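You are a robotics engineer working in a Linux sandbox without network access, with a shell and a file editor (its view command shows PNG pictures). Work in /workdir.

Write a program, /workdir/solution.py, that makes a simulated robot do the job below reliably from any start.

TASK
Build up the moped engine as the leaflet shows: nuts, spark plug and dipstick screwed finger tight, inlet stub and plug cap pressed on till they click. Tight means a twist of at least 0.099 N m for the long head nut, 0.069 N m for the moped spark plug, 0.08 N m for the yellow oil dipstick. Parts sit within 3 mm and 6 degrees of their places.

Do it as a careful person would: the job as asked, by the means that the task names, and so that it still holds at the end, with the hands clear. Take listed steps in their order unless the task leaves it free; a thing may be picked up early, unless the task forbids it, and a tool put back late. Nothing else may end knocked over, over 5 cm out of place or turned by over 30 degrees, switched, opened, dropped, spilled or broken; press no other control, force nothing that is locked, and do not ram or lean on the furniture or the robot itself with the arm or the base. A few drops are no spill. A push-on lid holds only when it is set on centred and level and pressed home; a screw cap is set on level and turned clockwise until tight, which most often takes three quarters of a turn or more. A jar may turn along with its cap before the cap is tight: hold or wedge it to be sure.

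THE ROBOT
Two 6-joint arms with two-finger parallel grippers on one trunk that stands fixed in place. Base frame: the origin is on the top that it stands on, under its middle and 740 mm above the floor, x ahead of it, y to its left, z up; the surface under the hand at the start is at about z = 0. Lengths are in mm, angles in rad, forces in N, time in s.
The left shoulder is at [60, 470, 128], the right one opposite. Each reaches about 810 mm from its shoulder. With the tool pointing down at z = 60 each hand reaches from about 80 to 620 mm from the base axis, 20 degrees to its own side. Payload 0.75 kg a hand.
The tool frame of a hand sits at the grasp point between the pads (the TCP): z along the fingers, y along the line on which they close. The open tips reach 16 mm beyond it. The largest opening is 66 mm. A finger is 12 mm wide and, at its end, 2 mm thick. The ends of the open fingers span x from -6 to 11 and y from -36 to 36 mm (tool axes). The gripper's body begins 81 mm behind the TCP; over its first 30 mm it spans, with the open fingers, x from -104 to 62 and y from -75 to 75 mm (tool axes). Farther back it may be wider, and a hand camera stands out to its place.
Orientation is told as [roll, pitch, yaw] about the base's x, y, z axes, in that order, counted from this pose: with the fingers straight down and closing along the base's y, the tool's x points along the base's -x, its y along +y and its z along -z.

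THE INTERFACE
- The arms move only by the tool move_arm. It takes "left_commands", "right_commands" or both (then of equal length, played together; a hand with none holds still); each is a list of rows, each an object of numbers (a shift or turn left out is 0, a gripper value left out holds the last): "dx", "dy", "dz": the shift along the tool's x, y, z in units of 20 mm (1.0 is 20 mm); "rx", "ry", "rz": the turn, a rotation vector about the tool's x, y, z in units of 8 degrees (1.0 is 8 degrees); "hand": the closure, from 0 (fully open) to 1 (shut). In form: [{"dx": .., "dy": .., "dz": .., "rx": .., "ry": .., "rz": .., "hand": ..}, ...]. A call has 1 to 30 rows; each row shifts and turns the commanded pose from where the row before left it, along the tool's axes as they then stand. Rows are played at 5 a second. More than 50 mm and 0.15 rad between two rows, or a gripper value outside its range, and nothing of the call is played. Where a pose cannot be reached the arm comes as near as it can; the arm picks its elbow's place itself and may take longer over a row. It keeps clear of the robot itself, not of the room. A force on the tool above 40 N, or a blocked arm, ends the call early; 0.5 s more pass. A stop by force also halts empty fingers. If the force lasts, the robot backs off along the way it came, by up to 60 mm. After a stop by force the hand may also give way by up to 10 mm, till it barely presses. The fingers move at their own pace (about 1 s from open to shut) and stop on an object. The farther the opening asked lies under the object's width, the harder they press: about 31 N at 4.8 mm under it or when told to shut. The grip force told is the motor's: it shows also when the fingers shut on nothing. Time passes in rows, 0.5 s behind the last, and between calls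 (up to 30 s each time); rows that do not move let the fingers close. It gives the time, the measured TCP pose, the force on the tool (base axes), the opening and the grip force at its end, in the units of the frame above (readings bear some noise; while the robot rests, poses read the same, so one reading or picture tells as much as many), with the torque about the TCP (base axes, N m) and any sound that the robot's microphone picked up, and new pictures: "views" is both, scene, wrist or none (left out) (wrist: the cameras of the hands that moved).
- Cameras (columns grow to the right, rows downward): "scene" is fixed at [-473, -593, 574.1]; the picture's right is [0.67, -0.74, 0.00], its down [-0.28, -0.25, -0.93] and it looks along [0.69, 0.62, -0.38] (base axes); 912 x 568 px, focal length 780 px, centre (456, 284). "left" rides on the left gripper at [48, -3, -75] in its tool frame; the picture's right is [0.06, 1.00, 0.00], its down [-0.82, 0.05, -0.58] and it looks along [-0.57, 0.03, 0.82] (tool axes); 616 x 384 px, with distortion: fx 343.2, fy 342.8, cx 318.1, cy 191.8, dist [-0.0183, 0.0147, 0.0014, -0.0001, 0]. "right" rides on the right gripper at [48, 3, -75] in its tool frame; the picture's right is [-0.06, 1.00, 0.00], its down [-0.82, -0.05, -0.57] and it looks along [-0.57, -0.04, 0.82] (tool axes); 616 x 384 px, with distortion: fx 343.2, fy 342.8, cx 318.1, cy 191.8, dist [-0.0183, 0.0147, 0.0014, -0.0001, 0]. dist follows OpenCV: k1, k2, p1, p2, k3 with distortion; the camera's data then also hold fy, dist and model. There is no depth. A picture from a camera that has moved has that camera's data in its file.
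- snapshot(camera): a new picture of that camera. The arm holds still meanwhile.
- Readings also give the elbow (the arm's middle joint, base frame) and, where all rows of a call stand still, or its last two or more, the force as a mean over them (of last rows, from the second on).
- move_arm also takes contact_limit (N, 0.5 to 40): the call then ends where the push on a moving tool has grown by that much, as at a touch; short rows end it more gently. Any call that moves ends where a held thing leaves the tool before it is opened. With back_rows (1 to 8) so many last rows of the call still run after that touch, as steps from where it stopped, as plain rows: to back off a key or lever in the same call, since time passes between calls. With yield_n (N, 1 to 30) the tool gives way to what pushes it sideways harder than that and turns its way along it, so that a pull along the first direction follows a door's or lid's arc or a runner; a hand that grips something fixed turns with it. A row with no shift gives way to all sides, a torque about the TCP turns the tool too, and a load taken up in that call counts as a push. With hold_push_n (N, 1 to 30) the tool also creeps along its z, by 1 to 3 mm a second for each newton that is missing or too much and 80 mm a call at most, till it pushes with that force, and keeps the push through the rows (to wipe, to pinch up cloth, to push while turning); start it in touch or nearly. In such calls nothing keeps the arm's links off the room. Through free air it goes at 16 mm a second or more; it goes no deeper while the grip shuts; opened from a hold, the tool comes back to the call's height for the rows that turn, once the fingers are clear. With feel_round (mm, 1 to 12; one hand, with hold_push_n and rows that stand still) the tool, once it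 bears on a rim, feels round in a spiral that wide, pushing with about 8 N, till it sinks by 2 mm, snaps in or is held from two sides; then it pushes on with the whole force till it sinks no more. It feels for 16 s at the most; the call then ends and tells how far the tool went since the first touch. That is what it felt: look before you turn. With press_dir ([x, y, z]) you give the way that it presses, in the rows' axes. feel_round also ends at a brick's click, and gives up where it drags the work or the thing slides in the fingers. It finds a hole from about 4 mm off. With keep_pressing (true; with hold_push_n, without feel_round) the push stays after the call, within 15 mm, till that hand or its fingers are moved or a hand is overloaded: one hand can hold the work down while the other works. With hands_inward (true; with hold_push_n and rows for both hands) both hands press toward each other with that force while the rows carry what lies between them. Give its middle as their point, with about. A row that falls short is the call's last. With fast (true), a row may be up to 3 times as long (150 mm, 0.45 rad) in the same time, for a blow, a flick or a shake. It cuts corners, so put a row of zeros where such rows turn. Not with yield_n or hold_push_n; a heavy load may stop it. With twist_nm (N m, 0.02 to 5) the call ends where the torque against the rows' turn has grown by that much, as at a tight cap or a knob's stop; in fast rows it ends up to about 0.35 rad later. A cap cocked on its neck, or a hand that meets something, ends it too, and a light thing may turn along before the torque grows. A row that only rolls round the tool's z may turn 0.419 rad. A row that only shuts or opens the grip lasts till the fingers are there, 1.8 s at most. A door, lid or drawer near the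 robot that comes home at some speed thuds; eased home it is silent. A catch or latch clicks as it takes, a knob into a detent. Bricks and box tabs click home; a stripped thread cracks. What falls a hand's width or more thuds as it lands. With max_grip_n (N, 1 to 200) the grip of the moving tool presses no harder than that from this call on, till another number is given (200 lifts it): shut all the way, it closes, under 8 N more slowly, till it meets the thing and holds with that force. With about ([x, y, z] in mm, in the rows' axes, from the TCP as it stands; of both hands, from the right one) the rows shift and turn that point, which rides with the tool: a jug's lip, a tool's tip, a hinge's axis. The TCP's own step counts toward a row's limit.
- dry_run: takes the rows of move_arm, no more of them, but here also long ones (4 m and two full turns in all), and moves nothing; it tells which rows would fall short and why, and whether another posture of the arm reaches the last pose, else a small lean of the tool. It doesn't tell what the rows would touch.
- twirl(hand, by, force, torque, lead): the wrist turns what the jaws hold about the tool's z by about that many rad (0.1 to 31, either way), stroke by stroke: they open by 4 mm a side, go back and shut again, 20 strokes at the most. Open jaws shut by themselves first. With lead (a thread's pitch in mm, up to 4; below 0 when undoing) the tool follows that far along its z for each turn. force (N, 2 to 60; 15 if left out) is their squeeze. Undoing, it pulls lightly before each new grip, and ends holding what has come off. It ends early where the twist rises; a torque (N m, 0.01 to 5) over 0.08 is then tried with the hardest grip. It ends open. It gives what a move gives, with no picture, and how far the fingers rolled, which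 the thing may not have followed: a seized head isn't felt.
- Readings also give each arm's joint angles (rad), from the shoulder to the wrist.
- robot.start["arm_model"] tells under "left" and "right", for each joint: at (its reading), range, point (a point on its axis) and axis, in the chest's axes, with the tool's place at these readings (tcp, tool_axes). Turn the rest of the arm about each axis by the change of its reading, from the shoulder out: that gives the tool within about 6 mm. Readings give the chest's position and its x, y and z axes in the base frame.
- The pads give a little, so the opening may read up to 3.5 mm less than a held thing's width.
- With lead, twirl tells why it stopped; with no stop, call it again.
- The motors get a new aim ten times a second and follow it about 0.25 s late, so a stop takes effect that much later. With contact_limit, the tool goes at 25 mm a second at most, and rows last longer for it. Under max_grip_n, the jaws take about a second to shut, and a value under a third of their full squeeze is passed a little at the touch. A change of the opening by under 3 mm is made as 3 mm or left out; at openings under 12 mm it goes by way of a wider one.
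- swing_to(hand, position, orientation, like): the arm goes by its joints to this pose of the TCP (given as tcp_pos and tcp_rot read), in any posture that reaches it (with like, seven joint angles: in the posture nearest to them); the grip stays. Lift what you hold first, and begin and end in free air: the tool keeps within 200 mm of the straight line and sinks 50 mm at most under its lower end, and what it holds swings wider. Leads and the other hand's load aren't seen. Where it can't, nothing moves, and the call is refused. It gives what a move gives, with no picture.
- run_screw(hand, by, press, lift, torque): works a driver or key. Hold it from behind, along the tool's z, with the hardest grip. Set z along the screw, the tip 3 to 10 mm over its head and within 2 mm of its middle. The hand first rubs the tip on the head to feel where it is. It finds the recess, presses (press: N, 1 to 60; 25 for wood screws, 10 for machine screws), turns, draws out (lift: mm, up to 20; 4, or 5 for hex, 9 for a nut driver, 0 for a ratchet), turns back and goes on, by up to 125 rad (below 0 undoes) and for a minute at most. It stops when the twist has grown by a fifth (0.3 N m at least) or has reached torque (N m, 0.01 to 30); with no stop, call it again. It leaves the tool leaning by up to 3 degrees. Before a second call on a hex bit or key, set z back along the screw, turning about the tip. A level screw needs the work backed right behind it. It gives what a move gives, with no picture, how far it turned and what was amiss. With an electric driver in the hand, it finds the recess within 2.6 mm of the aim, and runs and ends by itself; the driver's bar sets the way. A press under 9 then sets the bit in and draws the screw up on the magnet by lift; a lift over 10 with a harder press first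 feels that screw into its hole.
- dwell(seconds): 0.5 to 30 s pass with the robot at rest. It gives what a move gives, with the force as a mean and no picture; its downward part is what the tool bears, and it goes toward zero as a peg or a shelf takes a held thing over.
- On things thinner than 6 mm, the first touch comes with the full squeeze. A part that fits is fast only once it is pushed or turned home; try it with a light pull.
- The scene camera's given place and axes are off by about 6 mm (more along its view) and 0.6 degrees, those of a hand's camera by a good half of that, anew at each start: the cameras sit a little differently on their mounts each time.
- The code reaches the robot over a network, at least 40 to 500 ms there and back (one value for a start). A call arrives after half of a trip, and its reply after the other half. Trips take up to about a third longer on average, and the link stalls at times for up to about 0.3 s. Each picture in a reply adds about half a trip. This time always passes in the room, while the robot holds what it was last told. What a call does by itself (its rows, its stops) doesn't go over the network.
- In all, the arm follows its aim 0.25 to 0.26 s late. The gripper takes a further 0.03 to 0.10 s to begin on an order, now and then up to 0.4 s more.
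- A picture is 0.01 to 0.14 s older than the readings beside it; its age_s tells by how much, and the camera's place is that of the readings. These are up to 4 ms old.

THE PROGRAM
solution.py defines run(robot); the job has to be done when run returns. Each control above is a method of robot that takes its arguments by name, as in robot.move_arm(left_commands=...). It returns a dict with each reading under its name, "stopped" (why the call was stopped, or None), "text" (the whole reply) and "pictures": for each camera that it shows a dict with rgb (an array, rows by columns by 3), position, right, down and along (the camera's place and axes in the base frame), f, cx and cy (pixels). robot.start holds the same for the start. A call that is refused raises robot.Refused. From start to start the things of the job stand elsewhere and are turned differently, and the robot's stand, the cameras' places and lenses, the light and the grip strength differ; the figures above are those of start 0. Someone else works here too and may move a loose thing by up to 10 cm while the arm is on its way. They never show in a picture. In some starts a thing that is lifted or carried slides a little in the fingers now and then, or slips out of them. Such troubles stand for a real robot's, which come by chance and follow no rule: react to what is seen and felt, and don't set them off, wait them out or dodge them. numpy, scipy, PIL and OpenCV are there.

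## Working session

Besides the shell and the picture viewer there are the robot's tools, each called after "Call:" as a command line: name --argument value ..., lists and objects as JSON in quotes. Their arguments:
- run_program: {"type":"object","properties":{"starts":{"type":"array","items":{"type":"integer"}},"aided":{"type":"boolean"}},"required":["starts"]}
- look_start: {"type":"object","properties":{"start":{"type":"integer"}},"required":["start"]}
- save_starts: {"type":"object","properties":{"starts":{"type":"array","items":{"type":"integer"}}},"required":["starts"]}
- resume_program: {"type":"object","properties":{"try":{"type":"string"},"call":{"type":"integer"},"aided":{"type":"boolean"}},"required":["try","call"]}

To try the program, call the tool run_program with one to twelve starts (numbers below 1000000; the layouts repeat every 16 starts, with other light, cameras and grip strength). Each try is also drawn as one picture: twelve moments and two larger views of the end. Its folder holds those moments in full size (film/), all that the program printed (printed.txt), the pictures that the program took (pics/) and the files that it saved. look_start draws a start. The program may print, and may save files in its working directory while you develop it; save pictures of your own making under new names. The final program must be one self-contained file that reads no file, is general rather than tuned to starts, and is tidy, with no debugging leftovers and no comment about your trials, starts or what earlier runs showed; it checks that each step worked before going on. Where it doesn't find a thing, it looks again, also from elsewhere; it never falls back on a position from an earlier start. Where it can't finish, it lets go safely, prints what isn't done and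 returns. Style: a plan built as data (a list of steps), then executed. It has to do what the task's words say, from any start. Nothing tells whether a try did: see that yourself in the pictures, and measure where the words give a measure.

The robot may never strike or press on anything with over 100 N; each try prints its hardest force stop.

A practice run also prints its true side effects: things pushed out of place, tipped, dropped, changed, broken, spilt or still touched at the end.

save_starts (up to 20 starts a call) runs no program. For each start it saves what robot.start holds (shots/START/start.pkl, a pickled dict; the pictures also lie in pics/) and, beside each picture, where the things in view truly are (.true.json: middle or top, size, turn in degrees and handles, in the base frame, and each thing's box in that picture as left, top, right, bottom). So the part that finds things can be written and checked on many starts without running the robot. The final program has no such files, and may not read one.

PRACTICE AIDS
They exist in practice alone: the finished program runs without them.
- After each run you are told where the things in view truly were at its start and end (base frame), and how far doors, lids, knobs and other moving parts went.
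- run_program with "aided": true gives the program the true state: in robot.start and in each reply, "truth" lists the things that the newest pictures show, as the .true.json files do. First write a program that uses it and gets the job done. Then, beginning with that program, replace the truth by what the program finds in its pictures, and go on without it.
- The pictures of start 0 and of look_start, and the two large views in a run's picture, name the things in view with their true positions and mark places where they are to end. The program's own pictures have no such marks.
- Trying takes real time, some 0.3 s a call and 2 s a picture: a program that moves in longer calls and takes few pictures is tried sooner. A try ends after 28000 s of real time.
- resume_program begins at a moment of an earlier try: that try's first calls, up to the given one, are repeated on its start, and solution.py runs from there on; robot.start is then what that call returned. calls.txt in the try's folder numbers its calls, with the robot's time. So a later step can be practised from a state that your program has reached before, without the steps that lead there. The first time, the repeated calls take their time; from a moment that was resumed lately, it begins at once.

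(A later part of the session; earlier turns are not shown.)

```bash
cd /workdir && cat src/85_mount.py src/90_run.py
```

```text
# ---------------------------------------------------------------- mounting

WRIST_FRICTION = 0.04
HARD_DOWN = 0.25


def guide_of(bench, step):
    return next(thing for thing in bench.things if thing.kind is step.guide and thing.mounted)


def line_up(bench, arm, step):
    """Looks at the step's guide with the part in hand, and gives the part's seat."""
    bench.retire(arm.other)
    found = best_seat(arm, step, bench.engine, arm.held, min(arm.width + 10, WIDEST), bench.space(arm))
    if found is None:
        raise Trouble(f"the {step.kind.name} cannot be brought to its seat")
    seat, guide = found[1], guide_of(bench, step)
    mouth = apply(inv(guide.T) @ seat, Z * step.entry)
    shape = guide.kind.shape.around(mouth, 30 if step.kind.small else 75)
    hover = seat @ shift(z=step.entry) @ inv(arm.held)
    asides = [(-12, 0), (15, 40), (15, -40)] if step.kind.small else [(0, 0), (0, 85), (0, -85), (40, 0)]
    poses = [shift(z=height) @ hover @ turn(Z, roll * DEG) @ shift(x, y)
             for height in (16, 30, 45) for roll in (0, 35, -35, 70, -70) for x, y in asides]
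    views = bench.look_from(arm, poses, shape, guide.T, guide, 3 if step.kind.small else 2,
                            mouth + circle(9, 2, n=12) if step.kind.small else None)
    T = fit(shape, guide.T, views, (1.5, 1.5, 1, 0.004, 0.004, 0.015), 6.0, bench.screens(arm, guide, arm.load), pivot=mouth)[0]
    return T @ inv(guide.T) @ seat


def height_over(seat, arm):
    return apply(inv(seat), arm.load.T[:3, 3])[2]


def sunk(step, part):
    """How far the whole underside of the part lies below the mouth of its guide."""
    corners = step.kind.shape.corners
    return step.entry - apply(inv(part.seat) @ part.T, corners[corners[:, 2] < 0.5])[:, 2].max()


def enter(bench, arm, step, seat):
    """Brings the part onto its guide; where it bears on the rim, it is led round in circles until it sinks."""
    def tool(height, aside=0.0):
        return seat @ pose(Z * (step.entry + height) + aside) @ inv(arm.held)

    def check(closely=False):
        check_hold(bench, arm, closely)
        if step.kind.small and askew(arm, 5, 10 * DEG):
            raise Trouble(f"the {step.kind.name} sits askew in the fingers")

    part = arm.load
    come_down(bench, arm, tool(HOVER))
    check(closely=step.kind.small)
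    part.seat, part.fitter, part.fast, arm.heard, held = seat, arm, False, "", arm.held
    arm.go(tool(4))
    arm.settle(tool(4))
    for radius in (0, 1.5, 3):
        angles = np.radians(range(0, 420, 60)) if radius else []
        arm.go(*(tool(-8, radius * heading(a)) for a in angles), tool(-8), pace=1 if radius else 0.6, free=False, look=True)
        check()
        part.guided = sunk(step, part) > 3.3
        if part.guided:
            return
        if not step.kind.small and differs(arm, held, 4, 4 * DEG):
            break
    raise Trouble(f"the {step.kind.name} does not go in")


def take_again(bench, step, part):
    """Takes hold of a part that is on its guide but not home, and gives the arm."""
    space, final = Space(screens_of(bench.others(part))), final_grips(bench, step)
    part.seat = frame(part.seat[:3, 3], part.seat[:3, 2], part.T[:3, 0])
    rise = apply(inv(part.seat), part.T[:3, 3])[2]
    options = [(comfort(arm, part.T @ grip.T) + min(room, 4) / 2 + (arm is part.fitter), arm, grip, opening)
               for arm in final for grip in final[arm]
               for room, opening in [widest_room(space, part.seat @ shift(z=step.drop + 2) @ grip.T, grip.width)]]
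    _, arm, grip, opening = max(options, key=lambda option: option[0])
    bench.retire(arm.other)
    arm.set_fingers(opening)
    bench.travel(arm, part.T @ grip.T @ shift(z=-max(STANDOFF, step.entry - rise)))
    arm.hold(part, grip, close_on(arm, part, part.T, grip))
    return arm


def lower(arm, step):
    arm.go(arm.load.seat @ shift(z=step.drop - 2.5) @ inv(arm.held), pace=0.6, free=False)


def leave(arm, step):
    """Lets go of the part on its guide, and draws the hand up and away."""
    arm.go(arm.tool, free=False)
    let_go(arm, back=max(STANDOFF, step.entry - step.drop), margin=4)


def clicked(arm):
    return "snap" in arm.heard or "click" in arm.heard


def press(arm, step, part):
    """Presses the part home, ever harder, and tells whether it clicked."""
    arm.set_fingers(0)
    for push in (8, 14, 20, 25, 30, 34, 38, 42):
        arm.go(part.seat @ inv(arm.held), push=-Z * push)
        if clicked(arm) or arm.wrench[2] > 31 or height_over(part.seat, arm) < -7:
            break
    arm.go(arm.tool, free=False)
    return clicked(arm)


def screw(arm, step, part):
    """Turns the part down stroke by stroke, and tells whether it got tight."""
    waist, corners, notch, seat = arm.grip.waist, step.kind.shape.corners, 2 * np.pi / step.kind.turns, part.seat
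    widest = 2 * norm(corners[corners[:, 2] > waist.z, :2], axis=1).max()
    height = np.clip(height_over(seat, arm), 0, step.drop + 1)

    def grip_anew(back, off=0.0):
        arm.go(arm.tool, free=False)
        arm.release()
        arm.set_fingers(widest + (20 if back else 9))
        if back:
            arm.roll(-back)
        arm.go(frame(apply(seat, Z * (max(height, 0) + waist.z + TIP)), -seat[:3, 2], arm.tool[:3, 0]) @ shift(-off))
        arm.set_fingers(0)
        if not waist.width - 5 < arm.width < widest + 4:
            raise Trouble(f"the {step.kind.name} is not between the fingers")

    def tighten():
        """Turns on in small steps, through the rising twist, until the part is hard down or the fingers slip."""
        twists = []
        for _ in range(2):
            grip_anew(notch * (arm.q[5] > 2.3), PAD)
            for _ in range(11):
                arm.roll(0.04, off=PAD)
                twists.append(arm.wrench[5] - WRIST_FRICTION)
                if twists[-1] > HARD_DOWN:
                    return True
            if np.mean(sorted(twists)[-4:]) < 0.8 * step.twist:
                return False
        return np.mean(sorted(twists)[-6:]) > 1.3 * step.twist

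    while height > -2.5 * step.pitch:
        angle = 2.85 - arm.q[5]
        advance = step.pitch * angle / (2 * np.pi)
        arm.go(arm.tool, push=-3 * Z)
        start = arm.q[5]
        stopped = arm.roll(angle, advance, twist_nm=0.8 * step.twist)["stopped"]
        height -= max(advance * (arm.q[5] - start) / angle, 0.3)
        if (stopped or arm.wrench[5] - WRIST_FRICTION > step.twist) and tighten():
            return True
        grip_anew((arm.q[5] + 2.85) // notch * notch)
    return False


FIXINGS = {"press": press, "screw": screw}


def sits(bench, step, part):
    """Looks at a part that was lowered to its seat, notes where it is, and tells whether it sits there."""
    kind, seat, arm = step.kind, part.seat, part.fitter
    part.T = seated = seat if step.fixing == "lay" else frame(seat[:3, 3], seat[:3, 2], part.T[:3, 0])
    part.lost = False
    views, screens = bench.inspect(arm, part), bench.screens(arm, part)

    def look_for(starts, spread):
        return best_fit(kind, [fit(kind.shape, T, views, spread, 6.0, screens) for T in starts], views, screens)

    turns = np.arange(0, 2 * np.pi / kind.turns - 0.01, 0.35) if step.fixing == "screw" else [0]
    T, merit = look_for((seated @ shift(z=z) @ turn(Z, spin) for z in (0, 3.5, 7) for spin in turns), (1.5, 1.5, 2, 0.04, 0.04, 0.2))
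    off = apply(inv(seat), T[:3, 3])
    if merit > 0.8 * CREDIBLE and norm(off[:2]) < 3 and off[2] < 2.8 and angle_between(T[:3, 2], seat[:3, 2]) < 5 * DEG:
        part.T = frame(T[:3, 3], seat[:3, 2], T[:3, 0])
        return True
    tilts = (0.22, 0.45) if kind.height < 4 else (0.27,) * kind.small
    leans = [np.eye(4)] + [turn(heading(k * np.pi / 4), tilt) for k in range(8) for tilt in tilts]
    starts = [T] + [seated @ shift(z=z) @ lean for z in np.arange(4, step.entry + 5, 4) for lean in leans]
    T, merit = look_for(starts, (2, 2, 3, 0.15, 0.15, 0.3))
    part.T, part.lost = (T, False) if merit > CREDIBLE else (seated, True)
    return False


def on_guide(step, part):
    off = apply(inv(part.seat), part.T[:3, 3])
    return norm(off[:2]) < 4 and sunk(step, part) > 0 and angle_between(part.T[:3, 2], Z) < (30 if step.kind.height < 4 else 10) * DEG


def check_mounted(bench, step, part):
    """Raises Trouble unless the part is on its seat and fast; notes where it is instead."""
    if not sits(bench, step, part):
        if part.lost:
            bench.locate(part.fitter, part)
        part.guided, part.fast = on_guide(step, part), False
        if not part.guided:
            part.seat = None
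        raise Trouble(f"the {step.kind.name} does not sit on its seat")
    part.guided = True
    if step.fixing in FIXINGS and not part.fast:
        raise Trouble(f"the {step.kind.name} is not fast")
    part.mounted = True


def mount(bench, step, part):
    """One go at getting the part onto its seat and fast."""
    if part.guided:
        arm = take_again(bench, step, part)
    else:
        arm = bring(bench, step, part)
        enter(bench, arm, step, line_up(bench, arm, step))
        if step.fixing in FIXINGS and askew(arm, 2.5, 3.5 * DEG):
            lower(arm, step)
            leave(arm, step)
            arm = take_again(bench, step, part)
    lower(arm, step)
    if step.fixing in FIXINGS:
        part.fast |= FIXINGS[step.fixing](arm, step, part)
    leave(arm, step)


# ------------------------------------------------------------------ the job

ATTEMPTS = 7


def back_off(bench, step, part):
    """After a trouble: gets the hands into free air. A part that is not on its guide is put down, if it is small or askew."""
    seat = bench.engine.T @ step.seat
    if part.lost and part.seat is None and norm((part.middle - seat[:3, 3])[:2]) < 60:
        part.seat, part.fitter = seat, bench.nearest_arm(seat[:3, 3])
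    for arm in sorted(bench.arms.values(), key=lambda arm: bool(arm.load)):
        if arm.load and part.guided:
            leave(arm, step)
        elif arm.load:
            if part.seat is not None:
                arm.go(shift(z=max(step.entry + HOVER - height_over(part.seat, arm), 0)) @ arm.tool, free=False)
                part.seat = None
            bench.retire(arm.other)
            arm.look()
            check_hold(bench, arm, closely=True)
            if part.kind.small or askew(arm, 3.5, 3.5 * DEG):
                park(bench, arm)
        else:
            if arm.opening == 0:
                arm.set_fingers(arm.width + 10)
            if bench.space(arm).clearance(arm.tool, carried(arm)) < 8:
                arm.go(arm.tool @ shift(z=-STANDOFF), free=False)


def succeeds(action, *arguments):
    try:
        action(*arguments)
    except Trouble as trouble:
        print(f"Trouble: {trouble}.")
        return False
    return True


def make_room(bench, step):
    """Sets aside those parts for a step that the earlier steps would box in."""
    final, built = final_grips(bench, step), [(s.kind.shape, bench.engine.T @ s.seat) for s in PLAN[:PLAN.index(step)]]
    for part in [thing for thing in bench.things if thing.kind is step.kind]:
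        for _ in range(3):
            now, later = pick_for(bench, part, final), pick_for(bench, part, final, built)
            if not now or later and later[0] > now[0] - 1.4:
                break
            if not succeeds(lambda: park(bench, fetch(bench, part, final))):
                succeeds(back_off, bench, step, part)


def carry_out(bench, step):
    """Works at a step until it is done, or has failed too often."""
    part = choose_part(bench, step)
    for _ in range(ATTEMPTS):
        unseen = part.lost and part.seat is not None
        if not unseen and not succeeds(mount, bench, step, part):
            succeeds(back_off, bench, step, part)
        in_hand = any(arm.load for arm in bench.arms.values())
        if part.seat is not None and not in_hand and succeeds(check_mounted, bench, step, part):
            return
    raise Trouble(f"the {step.kind.name} could not be mounted")


def stand_down(bench, arm):
    """Puts down what the hand still holds, and takes the hand away."""
    if arm.load:
        park(bench, arm)
    bench.retire(arm)


def run(robot):
    bench, left = Bench(robot), list(PLAN)
    if succeeds(bench.survey) or succeeds(bench.survey, 25):
        for step in {step.kind: step for step in reversed(PLAN[1:]) if step.kind.small}.values():
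            make_room(bench, step)
        while left and succeeds(carry_out, bench, left[0]):
            left.pop(0)
    for arm in bench.arms.values():
        succeeds(stand_down, bench, arm)
    print("Not done: " + ", ".join(step.kind.name for step in left) + "." if left else "The engine is built up.")
```

```bash
cd /workdir && cat src/50_parts.py src/65_grips.py src/68_plan.py src/70_choice.py
```

```text
# -------------------------------------------------- the engine and its parts
# A part's frame has its origin at the middle of its underside and z up, as the part is mounted.
# The engine's frame lies on the table under the cylinder; its y points away from the gearbox.

STUDS = [(28.0, -28.0), (-28.0, 28.0), (-28.0, -28.0), (28.0, 28.0)]
STUD_TOP, POCKET, FILLER = 210.0, -83.0, -144.0


def sideways(points, axis, at):
    """Points of an upright solid, laid along axis x (0) or y (1) and moved to at."""
    return points[:, [[2, 0, 1], [1, 2, 0]][axis]] + at


def stud_holes(r, z):
    return [circle(r, z, x, y, 16) for x, y in STUDS]


class Kind:
    """A kind of thing.

    turns tells in how many turns about its z it looks the same (0: in any), and nearly in how many it almost
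    does. rests are the ways that it may lie, as degrees of tilt and of spin, floors the heights that it may lie
    at, and swing how far it may be turned. patch picks the solids that have its colour.
    """

    def __init__(self, name, colour, shape, turns=1, nearly=1, rests=((0, 0),), floors=(0, 12), swing=180, patch=slice(None)):
        self.name, self.colour, self.shape, self.turns, self.nearly = name, colour, shape, turns, nearly
        self.rests, self.floors, self.swing, self.patches = rests, floors, swing * DEG, shape.solids[patch]
        self.height = shape.corners[:, 2].max()
        self.small = bool(shape.radius < 40)


def leaflet(x, left, right, depth):
    return np.array([(x + back, y, z) for back, z in ((0, 0), (0, 3), (151, 265), (154, 265), (depth, 0)) for y in (left, right)])


ENGINE = Kind("engine", "red", Shape(
    [block(75, 122.5, 0, 5, y=-51), *(rod(3.2, 100, STUD_TOP, x, y, 16) for x, y in STUDS), rod(23.5, 100, 143.6),
     block(47, 47, 64, 100, corner=12), block(40, 62.3, 62, 90, y=-105.6, corner=12), rod(13.7, 90, 101, y=FILLER)],
    [oblong(15.2, 10.4, 90, y=POCKET), circle(8.5, 101, y=FILLER)],
    [block(44, 108, 5, 62, y=-61), sideways(rod(42, -63, 0), 0, (0, 0, 52)), sideways(rod(29, -53, 0), 0, (0, -112, 42)),
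     sideways(rod(7, -69, 0), 0, (0, -112, 42))], spacing=2), floors=(0,), patch=slice(1), swing=20)
BOARD = Kind("parts board", "wood", Shape(
    [block(105, 109.6, 0, 12), block(23.8, 104.8, 12, 42, x=76), block(3.2, 75, 12, 20, x=-80, y=30)],
    [oblong(14.2, 10.3, 42, x=76, y=75), oblong(8.3, 8.3, 42, x=76, y=-70)], spacing=3), floors=(0,), patch=slice(1), swing=20)
LEAFLET = Kind("leaflet", "grey", Shape([leaflet(0, 210.4, -210.4, 3)], bulk=[leaflet(4, 209, -209, 200)], spacing=4))
NEXT_JOB = Kind("job next door", "grey", Shape([], bulk=[
    leaflet(135, -660, -1100, 200), block(100, 90, 0, 12, 10, -598), block(92, 74, 12, 60, 6, -598),
    block(15, 15, 60, 74, 80, -536), block(80, 120, 0, 150, 10, -848)]))
RACK = Kind("gasket rack", "wood", Shape(
    [block(100, 44.7, 0, 12), block(95, 3.5, 12, 24, y=13), block(95, 3.5, 12, 24, y=-13)], spacing=3), 2, floors=(0,), patch=slice(1))
STAND = Kind("robot's stand", "grey", Shape([], bulk=[
    rod(53, 0, 62), rod(35, 62, 100), np.r_[circle(31, 100, x=-7), circle(31, 550, x=-157)],
    *(rod(r, low, high, *at[:2], n=16) for at in SHOULDER.values() for r, low, high in ((110, 0, 25), (65, 25, 170)))]))
REED = Kind("reed block", "yellow", Shape(
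    [np.r_[oblong(13.5, 2, 0), oblong(13.5, 9.5, 16.5), oblong(13.5, 9.5, 28)], block(20.4, 17.5, 28, 30.5), rod(12.9, 30.5, 44.7)],
    [circle(10.3, 44.7)]), 2, 4, rests=[(0, 0), (64, 0), (108, 0), (76, 90), (118, 90), (180, 0)], patch=slice(1, 3))
STUB = Kind("inlet stub", "grey", Shape(
    [rod(17.6, 0, 31.7), rod(18, 3.3, 10), rod(18, 21.7, 28.5)], [circle(13.7, 31.7), circle(13.7, 0)[::-1]]),
    0, rests=[(0, 0), (20, 0), (90, 0)])
DIPSTICK = Kind("dipstick", "yellow", Shape(
    [rod(2.8, 0.2, 20, n=16), rod(7.1, 20, 28), rod(13.7, 28, 32), block(11.7, 5.7, 32, 47.5, corner=2.5)]),
    2, rests=[(97, 90), (117, 0), (69, 0), (69, 90), (180, 0)])
GASKET = Shape([rod(30.5, 0.3, 2, n=48), *(rod(8.6, 0.3, 2, x, y, 20) for x, y in STUDS)],
               [circle(24, 2, n=48), *stud_holes(4.1, 2)])
BASE_GASKET = Kind("green base gasket", "green", GASKET, 4, floors=(0, 24))
HEAD_GASKET = Kind("copper head gasket", "copper", GASKET, 4, floors=(0, 24))
FINS, PORT = block(46, 46, 0, 70, corner=12), sideways(circle(11, 66), 1, (0, 0, 28))
PIPE = [sideways(piece, 1, (0, 0, 28)) for piece in (rod(13, 46, 60), rod(16, 60, 66))]
EXHAUST = Shape(PIPE, [PORT], [FINS])
BARREL = Kind("barrel", "grey", Shape(
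    [FINS, *PIPE], [circle(33.2, 70), circle(23.6, 70), *stud_holes(4.1, 70), PORT], spacing=1.5), 1, 4, floors=(0,))
HEAD = Kind("cylinder head", "grey", Shape(
    [block(46, 46, 0, 11.6, corner=12), *(rod(8.7, 11.6, 22, x, y, 20) for x, y in STUDS), rod(12.4, 11.6, 15),
     *(fin for s in (1, -1) for fin in (block(37.5, 1.1, 11.6, 33, y=44 * s), block(44.5, 1.1, 11.6, 35.5, y=14.3 * s),
                                        block(13.6, 1.1, 11.6, 35.5, x=30.9 * s)))],
    [circle(7.4, 15), *stud_holes(4.2, 22)], spacing=1.5), 2, 4, floors=(0,))
WASHER = Kind("washer", "yellow", Shape([rod(8.4, 0, 3)], [circle(3.85, 3, n=16)], spacing=0.7), 0, floors=(0, 12, 20))
NUT = Kind("head nut", "grey", Shape(
    [rod(7.5, 0.2, 26.8, n=6)], [circle(3.5, 26.8, n=16), circle(3.5, 0.2, n=16)[::-1]], spacing=0.7),
    6, rests=[(90, 0), (65, 0), (0, 0)])
PLUG = Kind("spark plug", "grey", Shape(
    [rod(7, 0, 10.5), rod(9.5, 10.5, 19), rod(11.9, 19, 26.5, n=6), np.r_[rod(5.75, 26.5, 56.6, n=20), circle(4.6, 57.8, n=20)],
     np.r_[rod(2.9, 57.8, 64.9, n=16), circle(2, 65.8, n=16)]]), 6, rests=[(0, 0), (100, 0)], floors=(0, 12, 31.5))
CAP = Kind("plug cap", "red", Shape([np.r_[rod(9.5, 0, 39), circle(8, 41)], rod(5.8, 41, 51.7)]), 0, rests=[(90, 0), (0, 0)], patch=slice(1))


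# ------------------------------------------------------------------- grips

class Waist:
    """A level z of a part at which the fingers can close on a certain width.

    headings are those, in degrees, along which they can close (None: any), or with lengthwise they close along
    the part's axis. out is how far the place lies off that axis, and off where it is to lie along the tool's x.
    """

    def __init__(self, z, width, headings=None, out=0.0, off=PAD, lengthwise=False):
        self.z, self.width, self.out, self.off = z, width, out, off
        self.round, self.lengthwise = headings is None, lengthwise
        self.angles = np.radians(range(0, 180, 15) if self.round else headings)


class Holds:
    """How a kind of part is held: with the fingertips down to the waist top to mount it, at a low waist to
    hand it over, and at a spare one to get it out of a corner.

    stands tells that it can be left upright on the table, and leans by how many degrees the hand may lean to
    mount it. squeeze and weight are in N.
    """

    def __init__(self, top, low=(), spare=(), stands=True, leans=(0,), squeeze=200, weight=0.0):
        self.top, self.low, self.waists = top, low, [*low, *spare]
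        self.stands, self.leans, self.squeeze, self.weight = stands, np.radians(leans), squeeze, weight


HOLDS = {
    REED: Holds(Waist(33, 25.8), [Waist(18, 27, [0]), Waist(22, 19, [90])], [Waist(39, 25.8)],
                stands=False, leans=(0, 20, -20, 32, -32, 44, -44)),
    STUB: Holds(Waist(17, 36), [Waist(6, 36)], [Waist(25, 36), Waist(16, 31.7, lengthwise=True)], squeeze=8),
    DIPSTICK: Holds(Waist(34, 11.4, [90], off=0), [Waist(18, 14.2)],
                    [Waist(30, 27.4), Waist(41, 11.4, [90]), Waist(41, 23.4, [0]), Waist(12, 5.6)], stands=False),
    BASE_GASKET: Holds(Waist(-3, 61, [0, 90]), squeeze=6),
    HEAD_GASKET: Holds(Waist(-3, 61, [0, 90]), squeeze=6),
    BARREL: Holds(Waist(52, 22.4, [0, 90, 180, 270], out=34.8), weight=2.0),
    HEAD: Holds(Waist(18, 30.8, [90]), weight=1.0),
    WASHER: Holds(Waist(-3, 16.8)),
    NUT: Holds(Waist(15, 14, [30, 90, 150], off=0), [Waist(4, 14.5)], [Waist(13.5, 14.5), Waist(13.5, 26.6, lengthwise=True)]),
    PLUG: Holds(Waist(40, 11.6, off=0), [Waist(22, 22)], [Waist(42, 11.6)]),
    CAP: Holds(Waist(24, 19), [Waist(9, 19)],
               [Waist(22, 19), Waist(33, 19), Waist(46, 11.6), Waist(25.8, 51.7, lengthwise=True)]),
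}


class Grip:
    """A hold at a waist of a part, with the fingertips depth beyond the point at; T is the tool in the part's frame."""

    def __init__(self, waist, at, approach, closing, depth):
        self.waist, self.width, self.at, self.depth = waist, waist.width, at, depth
        across = np.cross(closing, approach)
        self.T = pose(at - waist.off * across - (TIP - depth) * approach, np.c_[across, closing, approach])

    def shallower(self):
        """This grip, and the same with the fingertips ever less deep."""
        yield self
        for depth in (7, 5.5, 4, 3):
            if depth < self.depth and self.depth > 4:
                yield Grip(self.waist, self.at, self.T[:3, 2], self.T[:3, 1], depth)


@lru_cache(maxsize=None)
def top_grips(kind):
    waist = HOLDS[kind].top
    return [Grip(waist, Z * (waist.z + 4 + 3 * abs(lean)) + waist.out * heading(a), exp(heading(a) * lean) @ -Z, side * heading(a), 4)
            for lean in HOLDS[kind].leans for a in waist.angles for side in (1, -1)]


def other_grips(kind, T):
    """The grips at other waists that come down on a part at pose T."""
    up = T[2, :3]
    for waist in HOLDS[kind].waists:
        for closing in [Z] if waist.lengthwise else map(heading, waist.angles + np.arctan2(-up[0], up[1]) * waist.round):
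            if abs(up @ closing) < 0.52:
                down = -unit(up - (up @ closing) * closing)
                for lean in np.radians(range(-48, 49, 12)):
                    approach = exp(closing * lean) @ down
                    yield from (Grip(waist, Z * waist.z, approach, side * closing, 9) for side in (1, -1))


def ends_of(kind, T):
    """The pose of a part, and for one whose ends are alike also that with its ends changed over."""
    return [T, T @ shift(z=27) @ turn(X, np.pi)] if kind is NUT else [T]


def spun_like(kind, T, like):
    """T turned about its own z to lie as like does, where that makes next to no difference to the part."""
    return frame(T[:3, 3], T[:3, 2], like[:3, 0]) if kind.turns in (0, 6) else T


def at_rest(kind, T):
    """T set level, and down on what it lies on, where it is off by no more than an error of measurement."""
    if angle_between(T[:3, 2], Z) < (12 if kind is WASHER else 5) * DEG:
        T = frame(apply(T, kind.shape.middle), Z, T[:3, 0]) @ pose(-kind.shape.middle)
    lowest = apply(T, kind.shape.corners)[:, 2].min()
    floor = min(kind.floors, key=lambda z: abs(z - lowest))
    return shift(z=floor - lowest if abs(floor - lowest) < 2 or lowest < 0 else 0) @ T


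def comfort(arm, T):
    """How well the arm reaches T: at most 0, and minus infinity if it does not."""
    q = arm.joints(T)
    if q is None:
        return -np.inf
    cramped = np.maximum(0.45 - np.minimum(q - JOINT_LOW, JOINT_HIGH - q), 0)
    return -8 * (cramped ** 2).sum() - 0.05 * q[5] ** 2 - 0.3 * q[3] ** 2


def widest_room(space, T, width):
    """The room that fingers about to close on this width have on both their sides, and the opening for it."""
    return max((min(margin, space.clearance(T, hand_clouds(opening))), opening)
               for margin in (6, 4, 2.5) for opening in [min(round(width + 2 * margin), round(WIDEST))])


# ---------------------------------------------------------------- the plan

class Step:
    """One part to be mounted, with its underside at this place of the engine's frame.

    It meets its guide, the thing that it is lined up with, at the height entry above that place, and is lowered
    to the height drop. There it is let go, pressed home, or screwed down to a twist on a thread of this pitch.
    """

    def __init__(self, kind, place, entry, drop=0.0, guide=ENGINE, fixing="lay", pitch=0.0, twist=0.0):
        self.kind, self.seat, self.entry, self.drop, self.guide = kind, pose(place), entry, drop, guide
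        self.fixing, self.pitch, self.twist = fixing, pitch, twist
        self.turns = kind.turns if fixing == "lay" and kind.turns else 24


PLAN = [
    Step(REED, (0, POCKET, 66), entry=24),
    Step(STUB, (0, POCKET, 96), entry=15, guide=REED, fixing="press"),
    Step(DIPSTICK, (0, FILLER, 75), entry=26, drop=5, fixing="screw", pitch=1.5, twist=0.08),
    Step(BASE_GASKET, (0, 0, 100), entry=110, drop=23),
    Step(BARREL, (0, 0, 102), entry=108),
    Step(HEAD_GASKET, (0, 0, 172), entry=38, drop=4),
    Step(HEAD, (0, 0, 174), entry=36),
    *(Step(WASHER, (x, y, 195), entry=15, drop=3) for x, y in STUDS),
    *(Step(NUT, (x, y, 198), entry=12, drop=6, fixing="screw", pitch=1.0, twist=0.099) for x, y in STUDS),
    Step(PLUG, (0, 0, 178), entry=11, drop=5, guide=HEAD, fixing="screw", pitch=1.25, twist=0.069),
    Step(CAP, (0, 0, 220), entry=16, guide=PLUG, fixing="press"),
]


# ------------------------------------------------------ choosing how to move

HOVER = 8.0
STANDOFF = 32.0


def best_seat(arm, step, engine, held, opening, space, needed=0.0):
    """The turn of the step's seat at which this hold suits the arm best, with a score, or None."""
    options = []
    for k in range(step.turns):
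        seat = engine.T @ step.seat @ turn(Z, 2 * np.pi * k / step.turns)
        low, high = (seat @ shift(z=height) @ inv(held) for height in (step.drop, step.entry + HOVER + 4))
        score = comfort(arm, low) + comfort(arm, high)
        if score > -np.inf:
            room = space.clearance(shift(z=2) @ low, hand_clouds(round(opening)))
            if room > needed:
                options.append((score + min(room, 8) / 3, seat))
    return max(options, key=lambda option: option[0], default=None)


def mounting_grips(arm, step, engine, space):
    """The grips with which the arm can mount the step's part."""
    def fits(grip):
        return best_seat(arm, step, engine, inv(grip.T), min(grip.width + 8, WIDEST), space, 1) is not None

    grips = top_grips(step.kind)
    return grips * fits(grips[0]) if step.turns > 4 else list(filter(fits, grips))


def meeting(giver, taker, kind, held, width, grips, space, tries=400):
    """Where in the air the taker can take over the part: its pose, the end taken and one of the grips; or None."""
    giving = inv(held)
    hand = Space([(hand_shape(round(width)), giving), (hand_shape(round(width + 10)), giving @ shift(z=-10))], table=False)
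    grips = [(min(hand.clearance(end @ grip.T @ shift(z=-back), hand_clouds(round(grip.width + 12))) for back in (0, 25)), end, grip)
             for end in ends_of(kind, np.eye(4)) for grip in grips
             if grip.T[2, 2] < -0.99 and grip.T[:3, 2] @ end[:3, :3].T @ giving[:3, 2] < 0.5]
    grips = sorted((option for option in grips if option[0] > 1), key=lambda option: -option[0])[:8]
    random, options = np.random.default_rng(0), []
    for k in range(tries * bool(grips)):
        room, end, grip = grips[k % len(grips)]
        taking = end @ grip.T
        between = frame(taking[:3, 3], giving[:3, 2] - taking[:3, 2], giving[:3, 2] + taking[:3, 2] + giving[:3, 0] / 50)
        place = frame(random.uniform((150, -120, 170), (300, 120, 360)), Y * SIDE[taker.hand], -Z)
        T = nudge(place, random.normal(0, (0, 0, 0, 0.3, 0.45, 0.5))) @ inv(between)
        score = comfort(giver, T @ giving) + comfort(taker, T @ taking)
        if score > -np.inf:
            options.append((score + comfort(taker, T @ taking @ shift(z=-45)) + min(room, 4) / 4 - T[2, 3] / 500, T, end, grip))
    for score, T, end, grip in sorted(options, key=lambda option: -option[0])[:20]:
        tools = (T @ giving, T @ giving @ shift(z=-50), T @ end @ grip.T, T @ end @ grip.T @ shift(z=-45))
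        if score > -5 and all(space.clearance(tool, hand_clouds(30)) > 20 for tool in tools):
            return T, end, grip
    return None


def parking(arm, picked, space):
    """A pose on the table, in reach of both arms, at which the arm can leave its load much as it was picked."""
    shape, axis = arm.load.kind.shape, picked[:3, 2]
    tilt = angle_between(axis, Z)
    squared = turn(np.cross(Z, axis), np.round(tilt / (np.pi / 2)) * np.pi / 2 - tilt) if abs(axis[2]) < 0.9999 else np.eye(4)
    spots = [(min(space.free_round(x, y), 70) / 12 + sum(comfort(a, tool_at((x, y, 40))) for a in arm.team.values())
              - norm((x - 160, y + 30 * SIDE[arm.hand])) / 100, x, y) for x in range(80, 330, 12) for y in range(-120, 121, 12)]
    for lying, (_, x, y) in product((squared @ picked, picked), sorted(spots, reverse=True)[:30]):
        lowest = min(apply(lying, shape.corners)[:, 2].min(), apply(lying @ inv(arm.held), Z * (TIP + 1.5))[2])
        lying, options = pose(-apply(lying, shape.middle) * (1, 1, 0) - Z * lowest) @ lying, []
        for yaw in np.radians(range(0, 360, 30)):
            T = shift(x, y) @ turn(Z, yaw) @ lying
            tool = T @ inv(arm.held)
            score = comfort(arm, tool) + comfort(arm, shift(z=STANDOFF) @ tool)
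            if score > -np.inf and space.leeway(arm, shift(z=8) @ tool, hand_clouds(round(arm.width + 12))) > 4:
                options.append((score, T))
        if options:
            return max(options, key=lambda option: option[0])[1]
    raise Trouble("there is no room to put a part down")


def best_pick(part, final, space, bare):
    """The score, arm, grip, opening and pose of the part with which it gets to its seat most surely.

    final gives each arm's mounting grips; space holds all but the part, and bare only what is mounted.
    Best is a grip that can mount the part; next come a part that is left upright or handed over to be taken
    again, and last one that is laid aside as it is.
    """
    kind, holds, options, best = part.kind, HOLDS[part.kind], [], (-np.inf,)
    own = Space([(kind.shape, np.eye(4))], table=False)
    for T in ends_of(kind, part.T):
        for grip in [*top_grips(kind), *other_grips(kind, T)]:
            tool = T @ grip.T
            for arm in final if tool[2, 2] < -0.6 else ():
                ease = comfort(arm, tool) - 4 * (1 + tool[2, 2]) - 6 * tool[2, 1] ** 2
                ease -= sum(1 + 2 * (norm(gap(tool, missed)[3:]) < 10 * DEG) for who, missed in part.misses if who is arm)
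                if grip.waist is holds.top:
                    ease -= (grip.T[2, 2] > -0.99) + (0 if grip in final[arm] else 3 if holds.stands else 20)
                else:
                    ease -= 4 if final[arm.other] and grip.waist in holds.low else 10
                if ease > -np.inf:
                    options.append((ease, arm, T, grip))
    for ease, arm, T, deepest in sorted(options, key=lambda option: -option[0]):
        if ease < best[0]:
            break
        top = deepest.waist is holds.top
        grip = next((grip for grip in deepest.shallower()
                     if space.clearance(T @ grip.T @ shift(z=-4.5 * top), hand_clouds(round(grip.width + 4))) > 0.3
                     and (top or own.clearance(grip.T, hand_clouds(round(grip.width + 2))) > -0.3)), None)
        if grip:
            room, opening = widest_room(space, T @ grip.T @ shift(z=-4 - 4 * top), grip.width)
            before = T @ grip.T @ shift(z=-STANDOFF)
            score = ease + comfort(arm, before) - max(4 - room, 0) ** 2 / 3 - max(5.5 - grip.depth, 0) / 2 * (not top)
            if grip.waist.z < 0 and space.clearance(T @ grip.T, hand_clouds(round(grip.width))) < 2:
                score -= 2
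            if not top and min(own.clearance(grip.T @ shift(x), hand_clouds(round(grip.width + 2))) for x in (-2, 2)) < -0.3:
                score -= 1.5
            if score > best[0] and space.clearance(before, hand_clouds(opening)) > 1 and space.leeway(arm, T @ grip.T, []) > 2:
                if final[arm.other] and grip.waist in holds.low and \
                        not meeting(arm, arm.other, kind, inv(grip.T), grip.width, final[arm.other], bare, 100):
                    score -= 6
                if score > best[0]:
                    best = score, arm, grip, opening, T
    return best if len(best) > 1 else None
```

```bash
cd /workdir && cat src/75_bench.py src/60_room.py
```

```text
# --------------------------------------------------------------- the bench

# Where each hand looks from at first: x, y, z, and yaw and pitch in degrees.
SURVEY = {
    "left": [(250, 480, 260, 0, 20), (330, 350, 280, -40, -15), (380, 300, 270, -70, 15), (250, 300, 270, 0, 20),
             (140, 320, 250, -50, 15), (130, 200, 260, 0, 25), (140, 130, 250, -65, 20), (250, 130, 280, 0, 20),
             (350, 150, 275, -35, 8), (250, 100, 290, 20, -20), (300, 200, 280, 50, -5), (350, 250, 275, -80, 0)],
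    "right": [(250, -330, 250, 0, 20), (420, -300, 230, 0, 20), (330, -250, 260, 50, -15), (380, -180, 255, 60, 10),
              (350, -140, 260, 25, 10), (250, -120, 270, 0, 20), (140, -130, 250, 65, 20), (130, -170, 260, 0, 25),
              (140, -320, 250, 50, 15), (250, -100, 290, 10, -20), (300, -200, 260, 90, 0), (330, -200, 260, -50, -5)]}
LOOSE = [BARREL, HEAD, BASE_GASKET, HEAD_GASKET, CAP, DIPSTICK, REED, STUB, PLUG, WASHER, NUT]
CREDIBLE = 0.3
LEDGES = (5, 42, 90, 100, 186, 210)


def outlooks(arm, thing, pitches=(-15, 10)):
    """Poses of the tool from which its camera looks at a thing from near by."""
    sight = unit((-0.3, 0, 1))
    return [tool_at(thing.middle, yaw * DEG, pitch * DEG) @ pose(-arm.mount[:3, 3] - sight * (distance + 0.8 * thing.kind.shape.radius))
            for yaw, pitch, distance in product(range(0, 360, 30), pitches, (140, 200, 280))]


class Bench:
    """The two arms, and what is known of the things before them."""

    def __init__(self, robot):
        self.arms = {}
        for hand in SIDE:
            self.arms[hand] = Arm(robot, hand, self.arms)
        self.things, self.engine = [], None

    def add(self, kind, T):
        self.things.append(Thing(kind, T))
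        return self.things[-1]

    def others(self, *without):
        return [thing for thing in self.things if thing not in without and not thing.lost]

    def screens(self, arm, *without):
        """What can hide a thing from the arm's camera."""
        return screens_of(self.others(*without)) + arm_shapes(arm.other)

    def space(self, arm, *without):
        """What the arm has to keep clear of."""
        return Space(self.screens(arm, arm.load, *without))

    def travel(self, arm, goal, look=False):
        arm.go(*route(arm, goal, self.space(arm), carried(arm)), look=look)

    def retire(self, arm):
        if norm(gap(arm.tool, arm.home)[:3]) > 30:
            self.travel(arm, arm.home)

    def survey(self, rise=0.0):
        """Looks over the whole bench, calibrates the arms by that, and finds the things."""
        views, self.things = [], [Thing(STAND, np.eye(4))]
        for arm in self.arms.values():
            arm.anchor(arm.home)
        for hand, arm in self.arms.items():
            for x, y, z, yaw, pitch in SURVEY[hand]:
                arm.go(tool_at((x, y, z + rise), yaw * DEG, pitch * DEG), look=True)
                views.append(arm.view)
            arm.go(arm.home)
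        calibrate(self.arms, views)
        for arm in self.arms.values():
            balance_colours(arm, views)
        engines = [sighting.T for sighting in find(ENGINE, views, self.things) if sighting.merit > 0.6 * CREDIBLE]
        if not engines:
            raise Trouble("the engine is not to be found")
        self.engine = self.add(ENGINE, engines[0])
        self.engine.mounted = True
        self.add(NEXT_JOB, self.engine.T)
        self.add(LEAFLET, find_leaflet(self.engine, views))
        for kind in [BOARD, RACK] + LOOSE:
            count = max(1, sum(step.kind is kind for step in PLAN))
            found = [s.T for s in find(kind, views, self.others(), places=2 * count + 3) if s.merit > 0.8 * CREDIBLE]
            for k in range(count):
                self.add(kind, found[k] if k < len(found) else self.engine.T).lost = k >= len(found)
        level = levelling([thing for thing in self.others() if thing.kind in (ENGINE, BOARD, RACK, BARREL, HEAD)])
        for arm in self.arms.values():
            arm.base = level @ arm.base
        for thing in self.things[1:]:
            thing.T = level @ thing.T

    def look_from(self, arm, poses, shape, T, without, count=2, probes=None):
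        """Takes pictures of a shape at T from those of the tool's poses that show it best and from different sides."""
        probes = apply(T, shape.points[::len(shape.points) // 40 + 1] if probes is None else probes)
        target, screens, space = probes.mean(0), self.screens(arm, arm.load, without), self.space(arm)
        options, views = [], []
        for tool in poses:
            ease = comfort(arm, tool)
            if ease > -2:
                view = arm.preview(tool)
                shown = view.shows(probes, screens).mean()
                if shown > 0.15 and space.leeway(arm, tool, carried(arm)) > 8:
                    options.append((np.log(shown ** 1.5 / norm(view.eye - target)) + ease / 4, view.eye - target, tool))
        while options and len(views) < count:
            def worth(option):
                apart = min([angle_between(option[1], view.eye - target) for view in views] + [0.6])
                return option[0] + np.log(apart + 0.05) - arm.length(arm.tool, option[2]) / 2500

            tool = options.pop(np.argmax([worth(option) for option in options]))[2]
            try:
                stops = route(arm, tool, space, carried(arm))
            except Trouble:
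                continue
            arm.go(*stops, look=True)
            views.append(arm.view)
        return views

    def inspect(self, arm, thing, count=2):
        """Pictures of a thing from near by."""
        self.retire(arm.other)
        return self.look_from(arm, outlooks(arm, thing), thing.kind.shape, thing.T, thing, count)

    def orient(self, arm, barrel):
        """Looks round the barrel until it is plain on which side its exhaust is."""
        sides, views = [barrel.T @ turn(Z, quarters * np.pi / 2) for quarters in (0, 1, -1, 2)], []
        for side in sides:
            barrel.T = side
            views += self.look_from(arm, outlooks(arm, barrel, (-35, -20)), EXHAUST, side, None, 1)
            fits = [fit(EXHAUST, T, views, (1, 1, 1, 0.01, 0.01, 0.02), 3.0, self.screens(arm, barrel))[1:] for T in sides]
            (quality, pixels), barrel.T = max(zip(fits, sides), key=lambda option: (option[0][0] - 0.3) * option[0][1])
            if quality > 0.4 and pixels > 150:
                return

    def sight(self, part, views, radius=None, floors=()):
        """Tells whether the views show a loose part within that radius of where it was, and notes where."""
        kind, screens, (x, y, _) = part.kind, screens_of(self.others(part)), part.middle
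        if not views:
            return False
        area = WORK_AREA if radius is None else ((x - radius, x + radius), (y - radius, y + radius))
        found = find(kind, views, self.others(part), area, 3 if radius else 6, floors)
        found.append(weightiest(kind, [slide(kind.shape, part.T, views, 4, screens)[1]], views, screens))
        found = [sighting for sighting in found if sighting.merit > CREDIBLE]
        if found:
            T = at_rest(kind, max(found, key=lambda sighting: sighting.weight).T)
            part.T = T @ turn(Z, np.pi / 2 * round(yaw_of(inv(T) @ part.T) * 2 / np.pi) * (kind is BARREL))
        return bool(found)

    def nearest_arm(self, point):
        return min(self.arms.values(), key=lambda arm: norm(point - SHOULDER[arm.hand]))

    def locate(self, arm, part):
        """Makes sure of where a loose part lies; if it is gone, looks ever farther round."""
        margin = part.kind.shape.radius + 25
        if not part.lost and self.sight(part, self.inspect(arm, part), margin):
            return
        part.lost, last, views = True, part.T, []
        spot = part.middle * (1, 1, 0)
        posts = [(self.arms[hand], tool_at((x, y, z), yaw * DEG, pitch * DEG)) for hand in SURVEY for x, y, z, yaw, pitch in SURVEY[hand]]
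        posts.sort(key=lambda post: norm(post[1][:3, 3] * (1, 1, 0) - spot))
        for some, radius in ((posts[:6], margin + 110), (posts[6:14], 300), (posts[14:], None)):
            for arm, tool in sorted(some, key=lambda post: post[0].hand):
                self.retire(arm.other)
                views += self.glance(arm, tool)
            part.T = last
            if self.sight(part, views, radius, LEDGES):
                ledge = [apply(part.T, part.kind.shape.corners)[:, 2].min()]
                if self.sight(part, self.inspect(self.nearest_arm(part.middle), part, count=3), margin, ledge):
                    part.lost = False
                    return
        part.T = last
        raise Trouble(f"the {part.kind.name} is not to be found")

    def glance(self, arm, tool):
        """A picture from that pose, or from above it, if the hand can get there."""
        for tool in (tool, shift(z=40) @ tool):
            if arm.joints(tool) is not None and self.space(arm).leeway(arm, tool, carried(arm)) > 15:
                self.travel(arm, tool, look=True)
                return [arm.view]
        return []


# ---------------------------------------------------------- room to move in

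# The fingers' rail with its housing, the camera, a bracket across from it, and the wrist.
HAND_SHAPE = [np.r_[block(17, 75, -101, -75), block(34, 32, -135, -92, x=-4)], block(20, 12, -95, -73, x=41.5),
              np.r_[oblong(9, 23, -92, x=-93), oblong(36, 23, -104, x=-68), oblong(26, 23, -141, x=-58)], block(32, 32, -200, -135)]
AMPLE = 25.0


@lru_cache(maxsize=48)
def hand_clouds(opening):
    """Points all over the pieces of the hand, blades first, and the extra room that each piece is given."""
    solids = fingers(opening)
    return [(skin(solid, 2.5), 0) for solid in solids[::2]] + [(skin(solid, 5), 1.5) for solid in solids[1::2] + HAND_SHAPE]


@lru_cache(maxsize=48)
def hand_shape(opening):
    return Shape([], bulk=fingers(opening) + HAND_SHAPE)


LINK = Shape([], bulk=[rod(40, -30, 330, n=8)])


def arm_shapes(arm):
    """The arm's links and hand as they stand, each with its pose."""
    _, _, (_, shoulder, elbow, _, wrist, _) = chain(arm.hand, arm.q)
    links = [(LINK, frame(a, b - a, np.cross(Z, wrist - shoulder))) for a, b in ((shoulder, elbow), (elbow, wrist))]
    return links + [(hand_shape(round(arm.width)), arm.tool)]


class Space:
    """The table, and shapes (each with its pose) that a hand has to keep clear of."""

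    def __init__(self, shapes, table=True):
        solids = [apply(T, solid) for shape, T in shapes for solid in shape.solids]
        self.faces = [faces @ inv(T) for shape, T in shapes for faces in shape.faces]
        self.low, self.high = np.array([s.min(0) for s in solids]), np.array([s.max(0) for s in solids])
        self.floor = 0 if table else -np.inf

    def clearance(self, T, clouds):
        """How near the clouds come to anything with the tool at T; below zero they cut into it."""
        room = AMPLE
        for cloud, extra in clouds:
            points = T[:3, :3] @ cloud.T + T[:3, 3:]
            low, high = points.min(1), points.max(1)
            room = min(room, low[2] - self.floor - extra)
            apart = np.maximum(self.low - high, low - self.high).max(1)
            for k in np.flatnonzero(apart < max(room + extra, 0)):
                outside = (self.faces[k][:, :3] @ points + self.faces[k][:, 3:]).max(0)
                room = min(room, max(outside.min(), apart[k]) - extra)
        return room

    def leeway(self, arm, T, clouds):
        """The clearance of the clouds and of the arm's forearm."""
        q = inverse(arm.hand, inv(arm.base) @ T)
        if q is None:
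            return -np.inf
        _, _, elbow, _, wrist, _ = apply(inv(T) @ arm.base, chain(arm.hand, q)[2])
        return self.clearance(T, clouds + [(np.linspace(elbow, wrist, 31), 26)])

    def free_round(self, x, y):
        """How far the table is free round this spot."""
        apart = np.maximum(np.maximum(self.low[:, :2] - (x, y), (x, y) - self.high[:, :2]), 0)
        return norm(apart[self.low[:, 2] < 100], axis=1).min()


def carried(arm, opening=None):
    """The clouds of the arm's hand and of what it holds."""
    if arm.load:
        return hand_clouds(round(arm.width)) + [(apply(arm.held, arm.load.kind.shape.cloud), 0)]
    return hand_clouds(round(arm.opening if opening is None else opening))


def route(arm, goal, space, clouds):
    """Stops that take the tool to the goal, clear of everything."""
    start = arm.tool
    ends = [(T, space.leeway(arm, T, clouds)) for T in (start, goal)]
    slack = 0.05 + np.maximum(np.maximum(JOINT_LOW - arm.q, arm.q - JOINT_HIGH).max(), 0)

    def clear(A, B, margin):
        if arm.length(A, B) == np.inf:
            return False
        count = int(arm.length(A, B) / 12) + 2
        for T in arm.between(A, B, np.arange(1, count + 1) / count):
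            needed = min(margin, *(room - 1.5 + 0.12 * norm(T[:3, 3] - end[:3, 3]) for end, room in ends))
            if arm.joints(T, slack) is None or space.leeway(arm, T, clouds) < needed:
                return False
        return True

    def raised(T, z):
        """T lifted toward that height, and drawn in and leant outward where the arm needs it."""
        outward = unit((T[:3, 3] - SHOULDER[arm.hand]) * (1, 1, 0))
        for give in (0, 0.1, 0.2, 0.35, 0.5):
            U = nudge(T, np.r_[Z * max(z - T[2, 3], 0) - outward * give * 60, np.cross(outward, Z) * give])
            if arm.joints(U) is not None:
                return U
        return T

    def ways():
        backed = [[T @ shift(z=-50)] if arm.joints(T @ shift(z=-50)) is not None else [] for T in (start, goal)]
        plain = [[], backed[0], backed[1], backed[0] + backed[1]]
        for z in (max(start[2, 3], goal[2, 3]), 130, 200, 270, 330):
            up, down = raised(start, z), raised(goal, z)
            plain += [[up], [down], [up, down], backed[0] + [down], [up] + backed[1], [up, arm.home, down]]
        yield from sorted(plain, key=lambda way: sum(arm.length(A, B) + 50 for A, B in zip([start] + way, way + [goal])))
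        random = np.random.default_rng(0)
        for _ in range(100):
            out, via, into = (nudge(T, random.normal((0, 0, size, 0, 0, 0), (size,) * 3 + (size / 320,) * 3))
                              for T, size in ((start, 45), (arm.between(start, goal, [random.random()])[0], 85), (goal, 45)))
            up, down = raised(start, via[2, 3]), raised(goal, via[2, 3])
            for way in ([via], [out], [into], [up, via], [out, into], [up, via, down], [out, arm.home, into]):
                if all(arm.joints(T) is not None for T in way):
                    yield way

    for margin in (14, 8):
        options = ([T for before, T in zip([start] + way, way) if min(norm(gap(before, T)), norm(gap(T, goal))) > 1e-6] + [goal]
                   for way in ways())
        for stops in islice((stops for stops in options if all(clear(A, B, margin) for A, B in zip([start] + stops, stops))), 5):
            if arm.can_pass(stops):
                return stops
    raise Trouble(f"the {arm.hand} hand finds no clear way")
```

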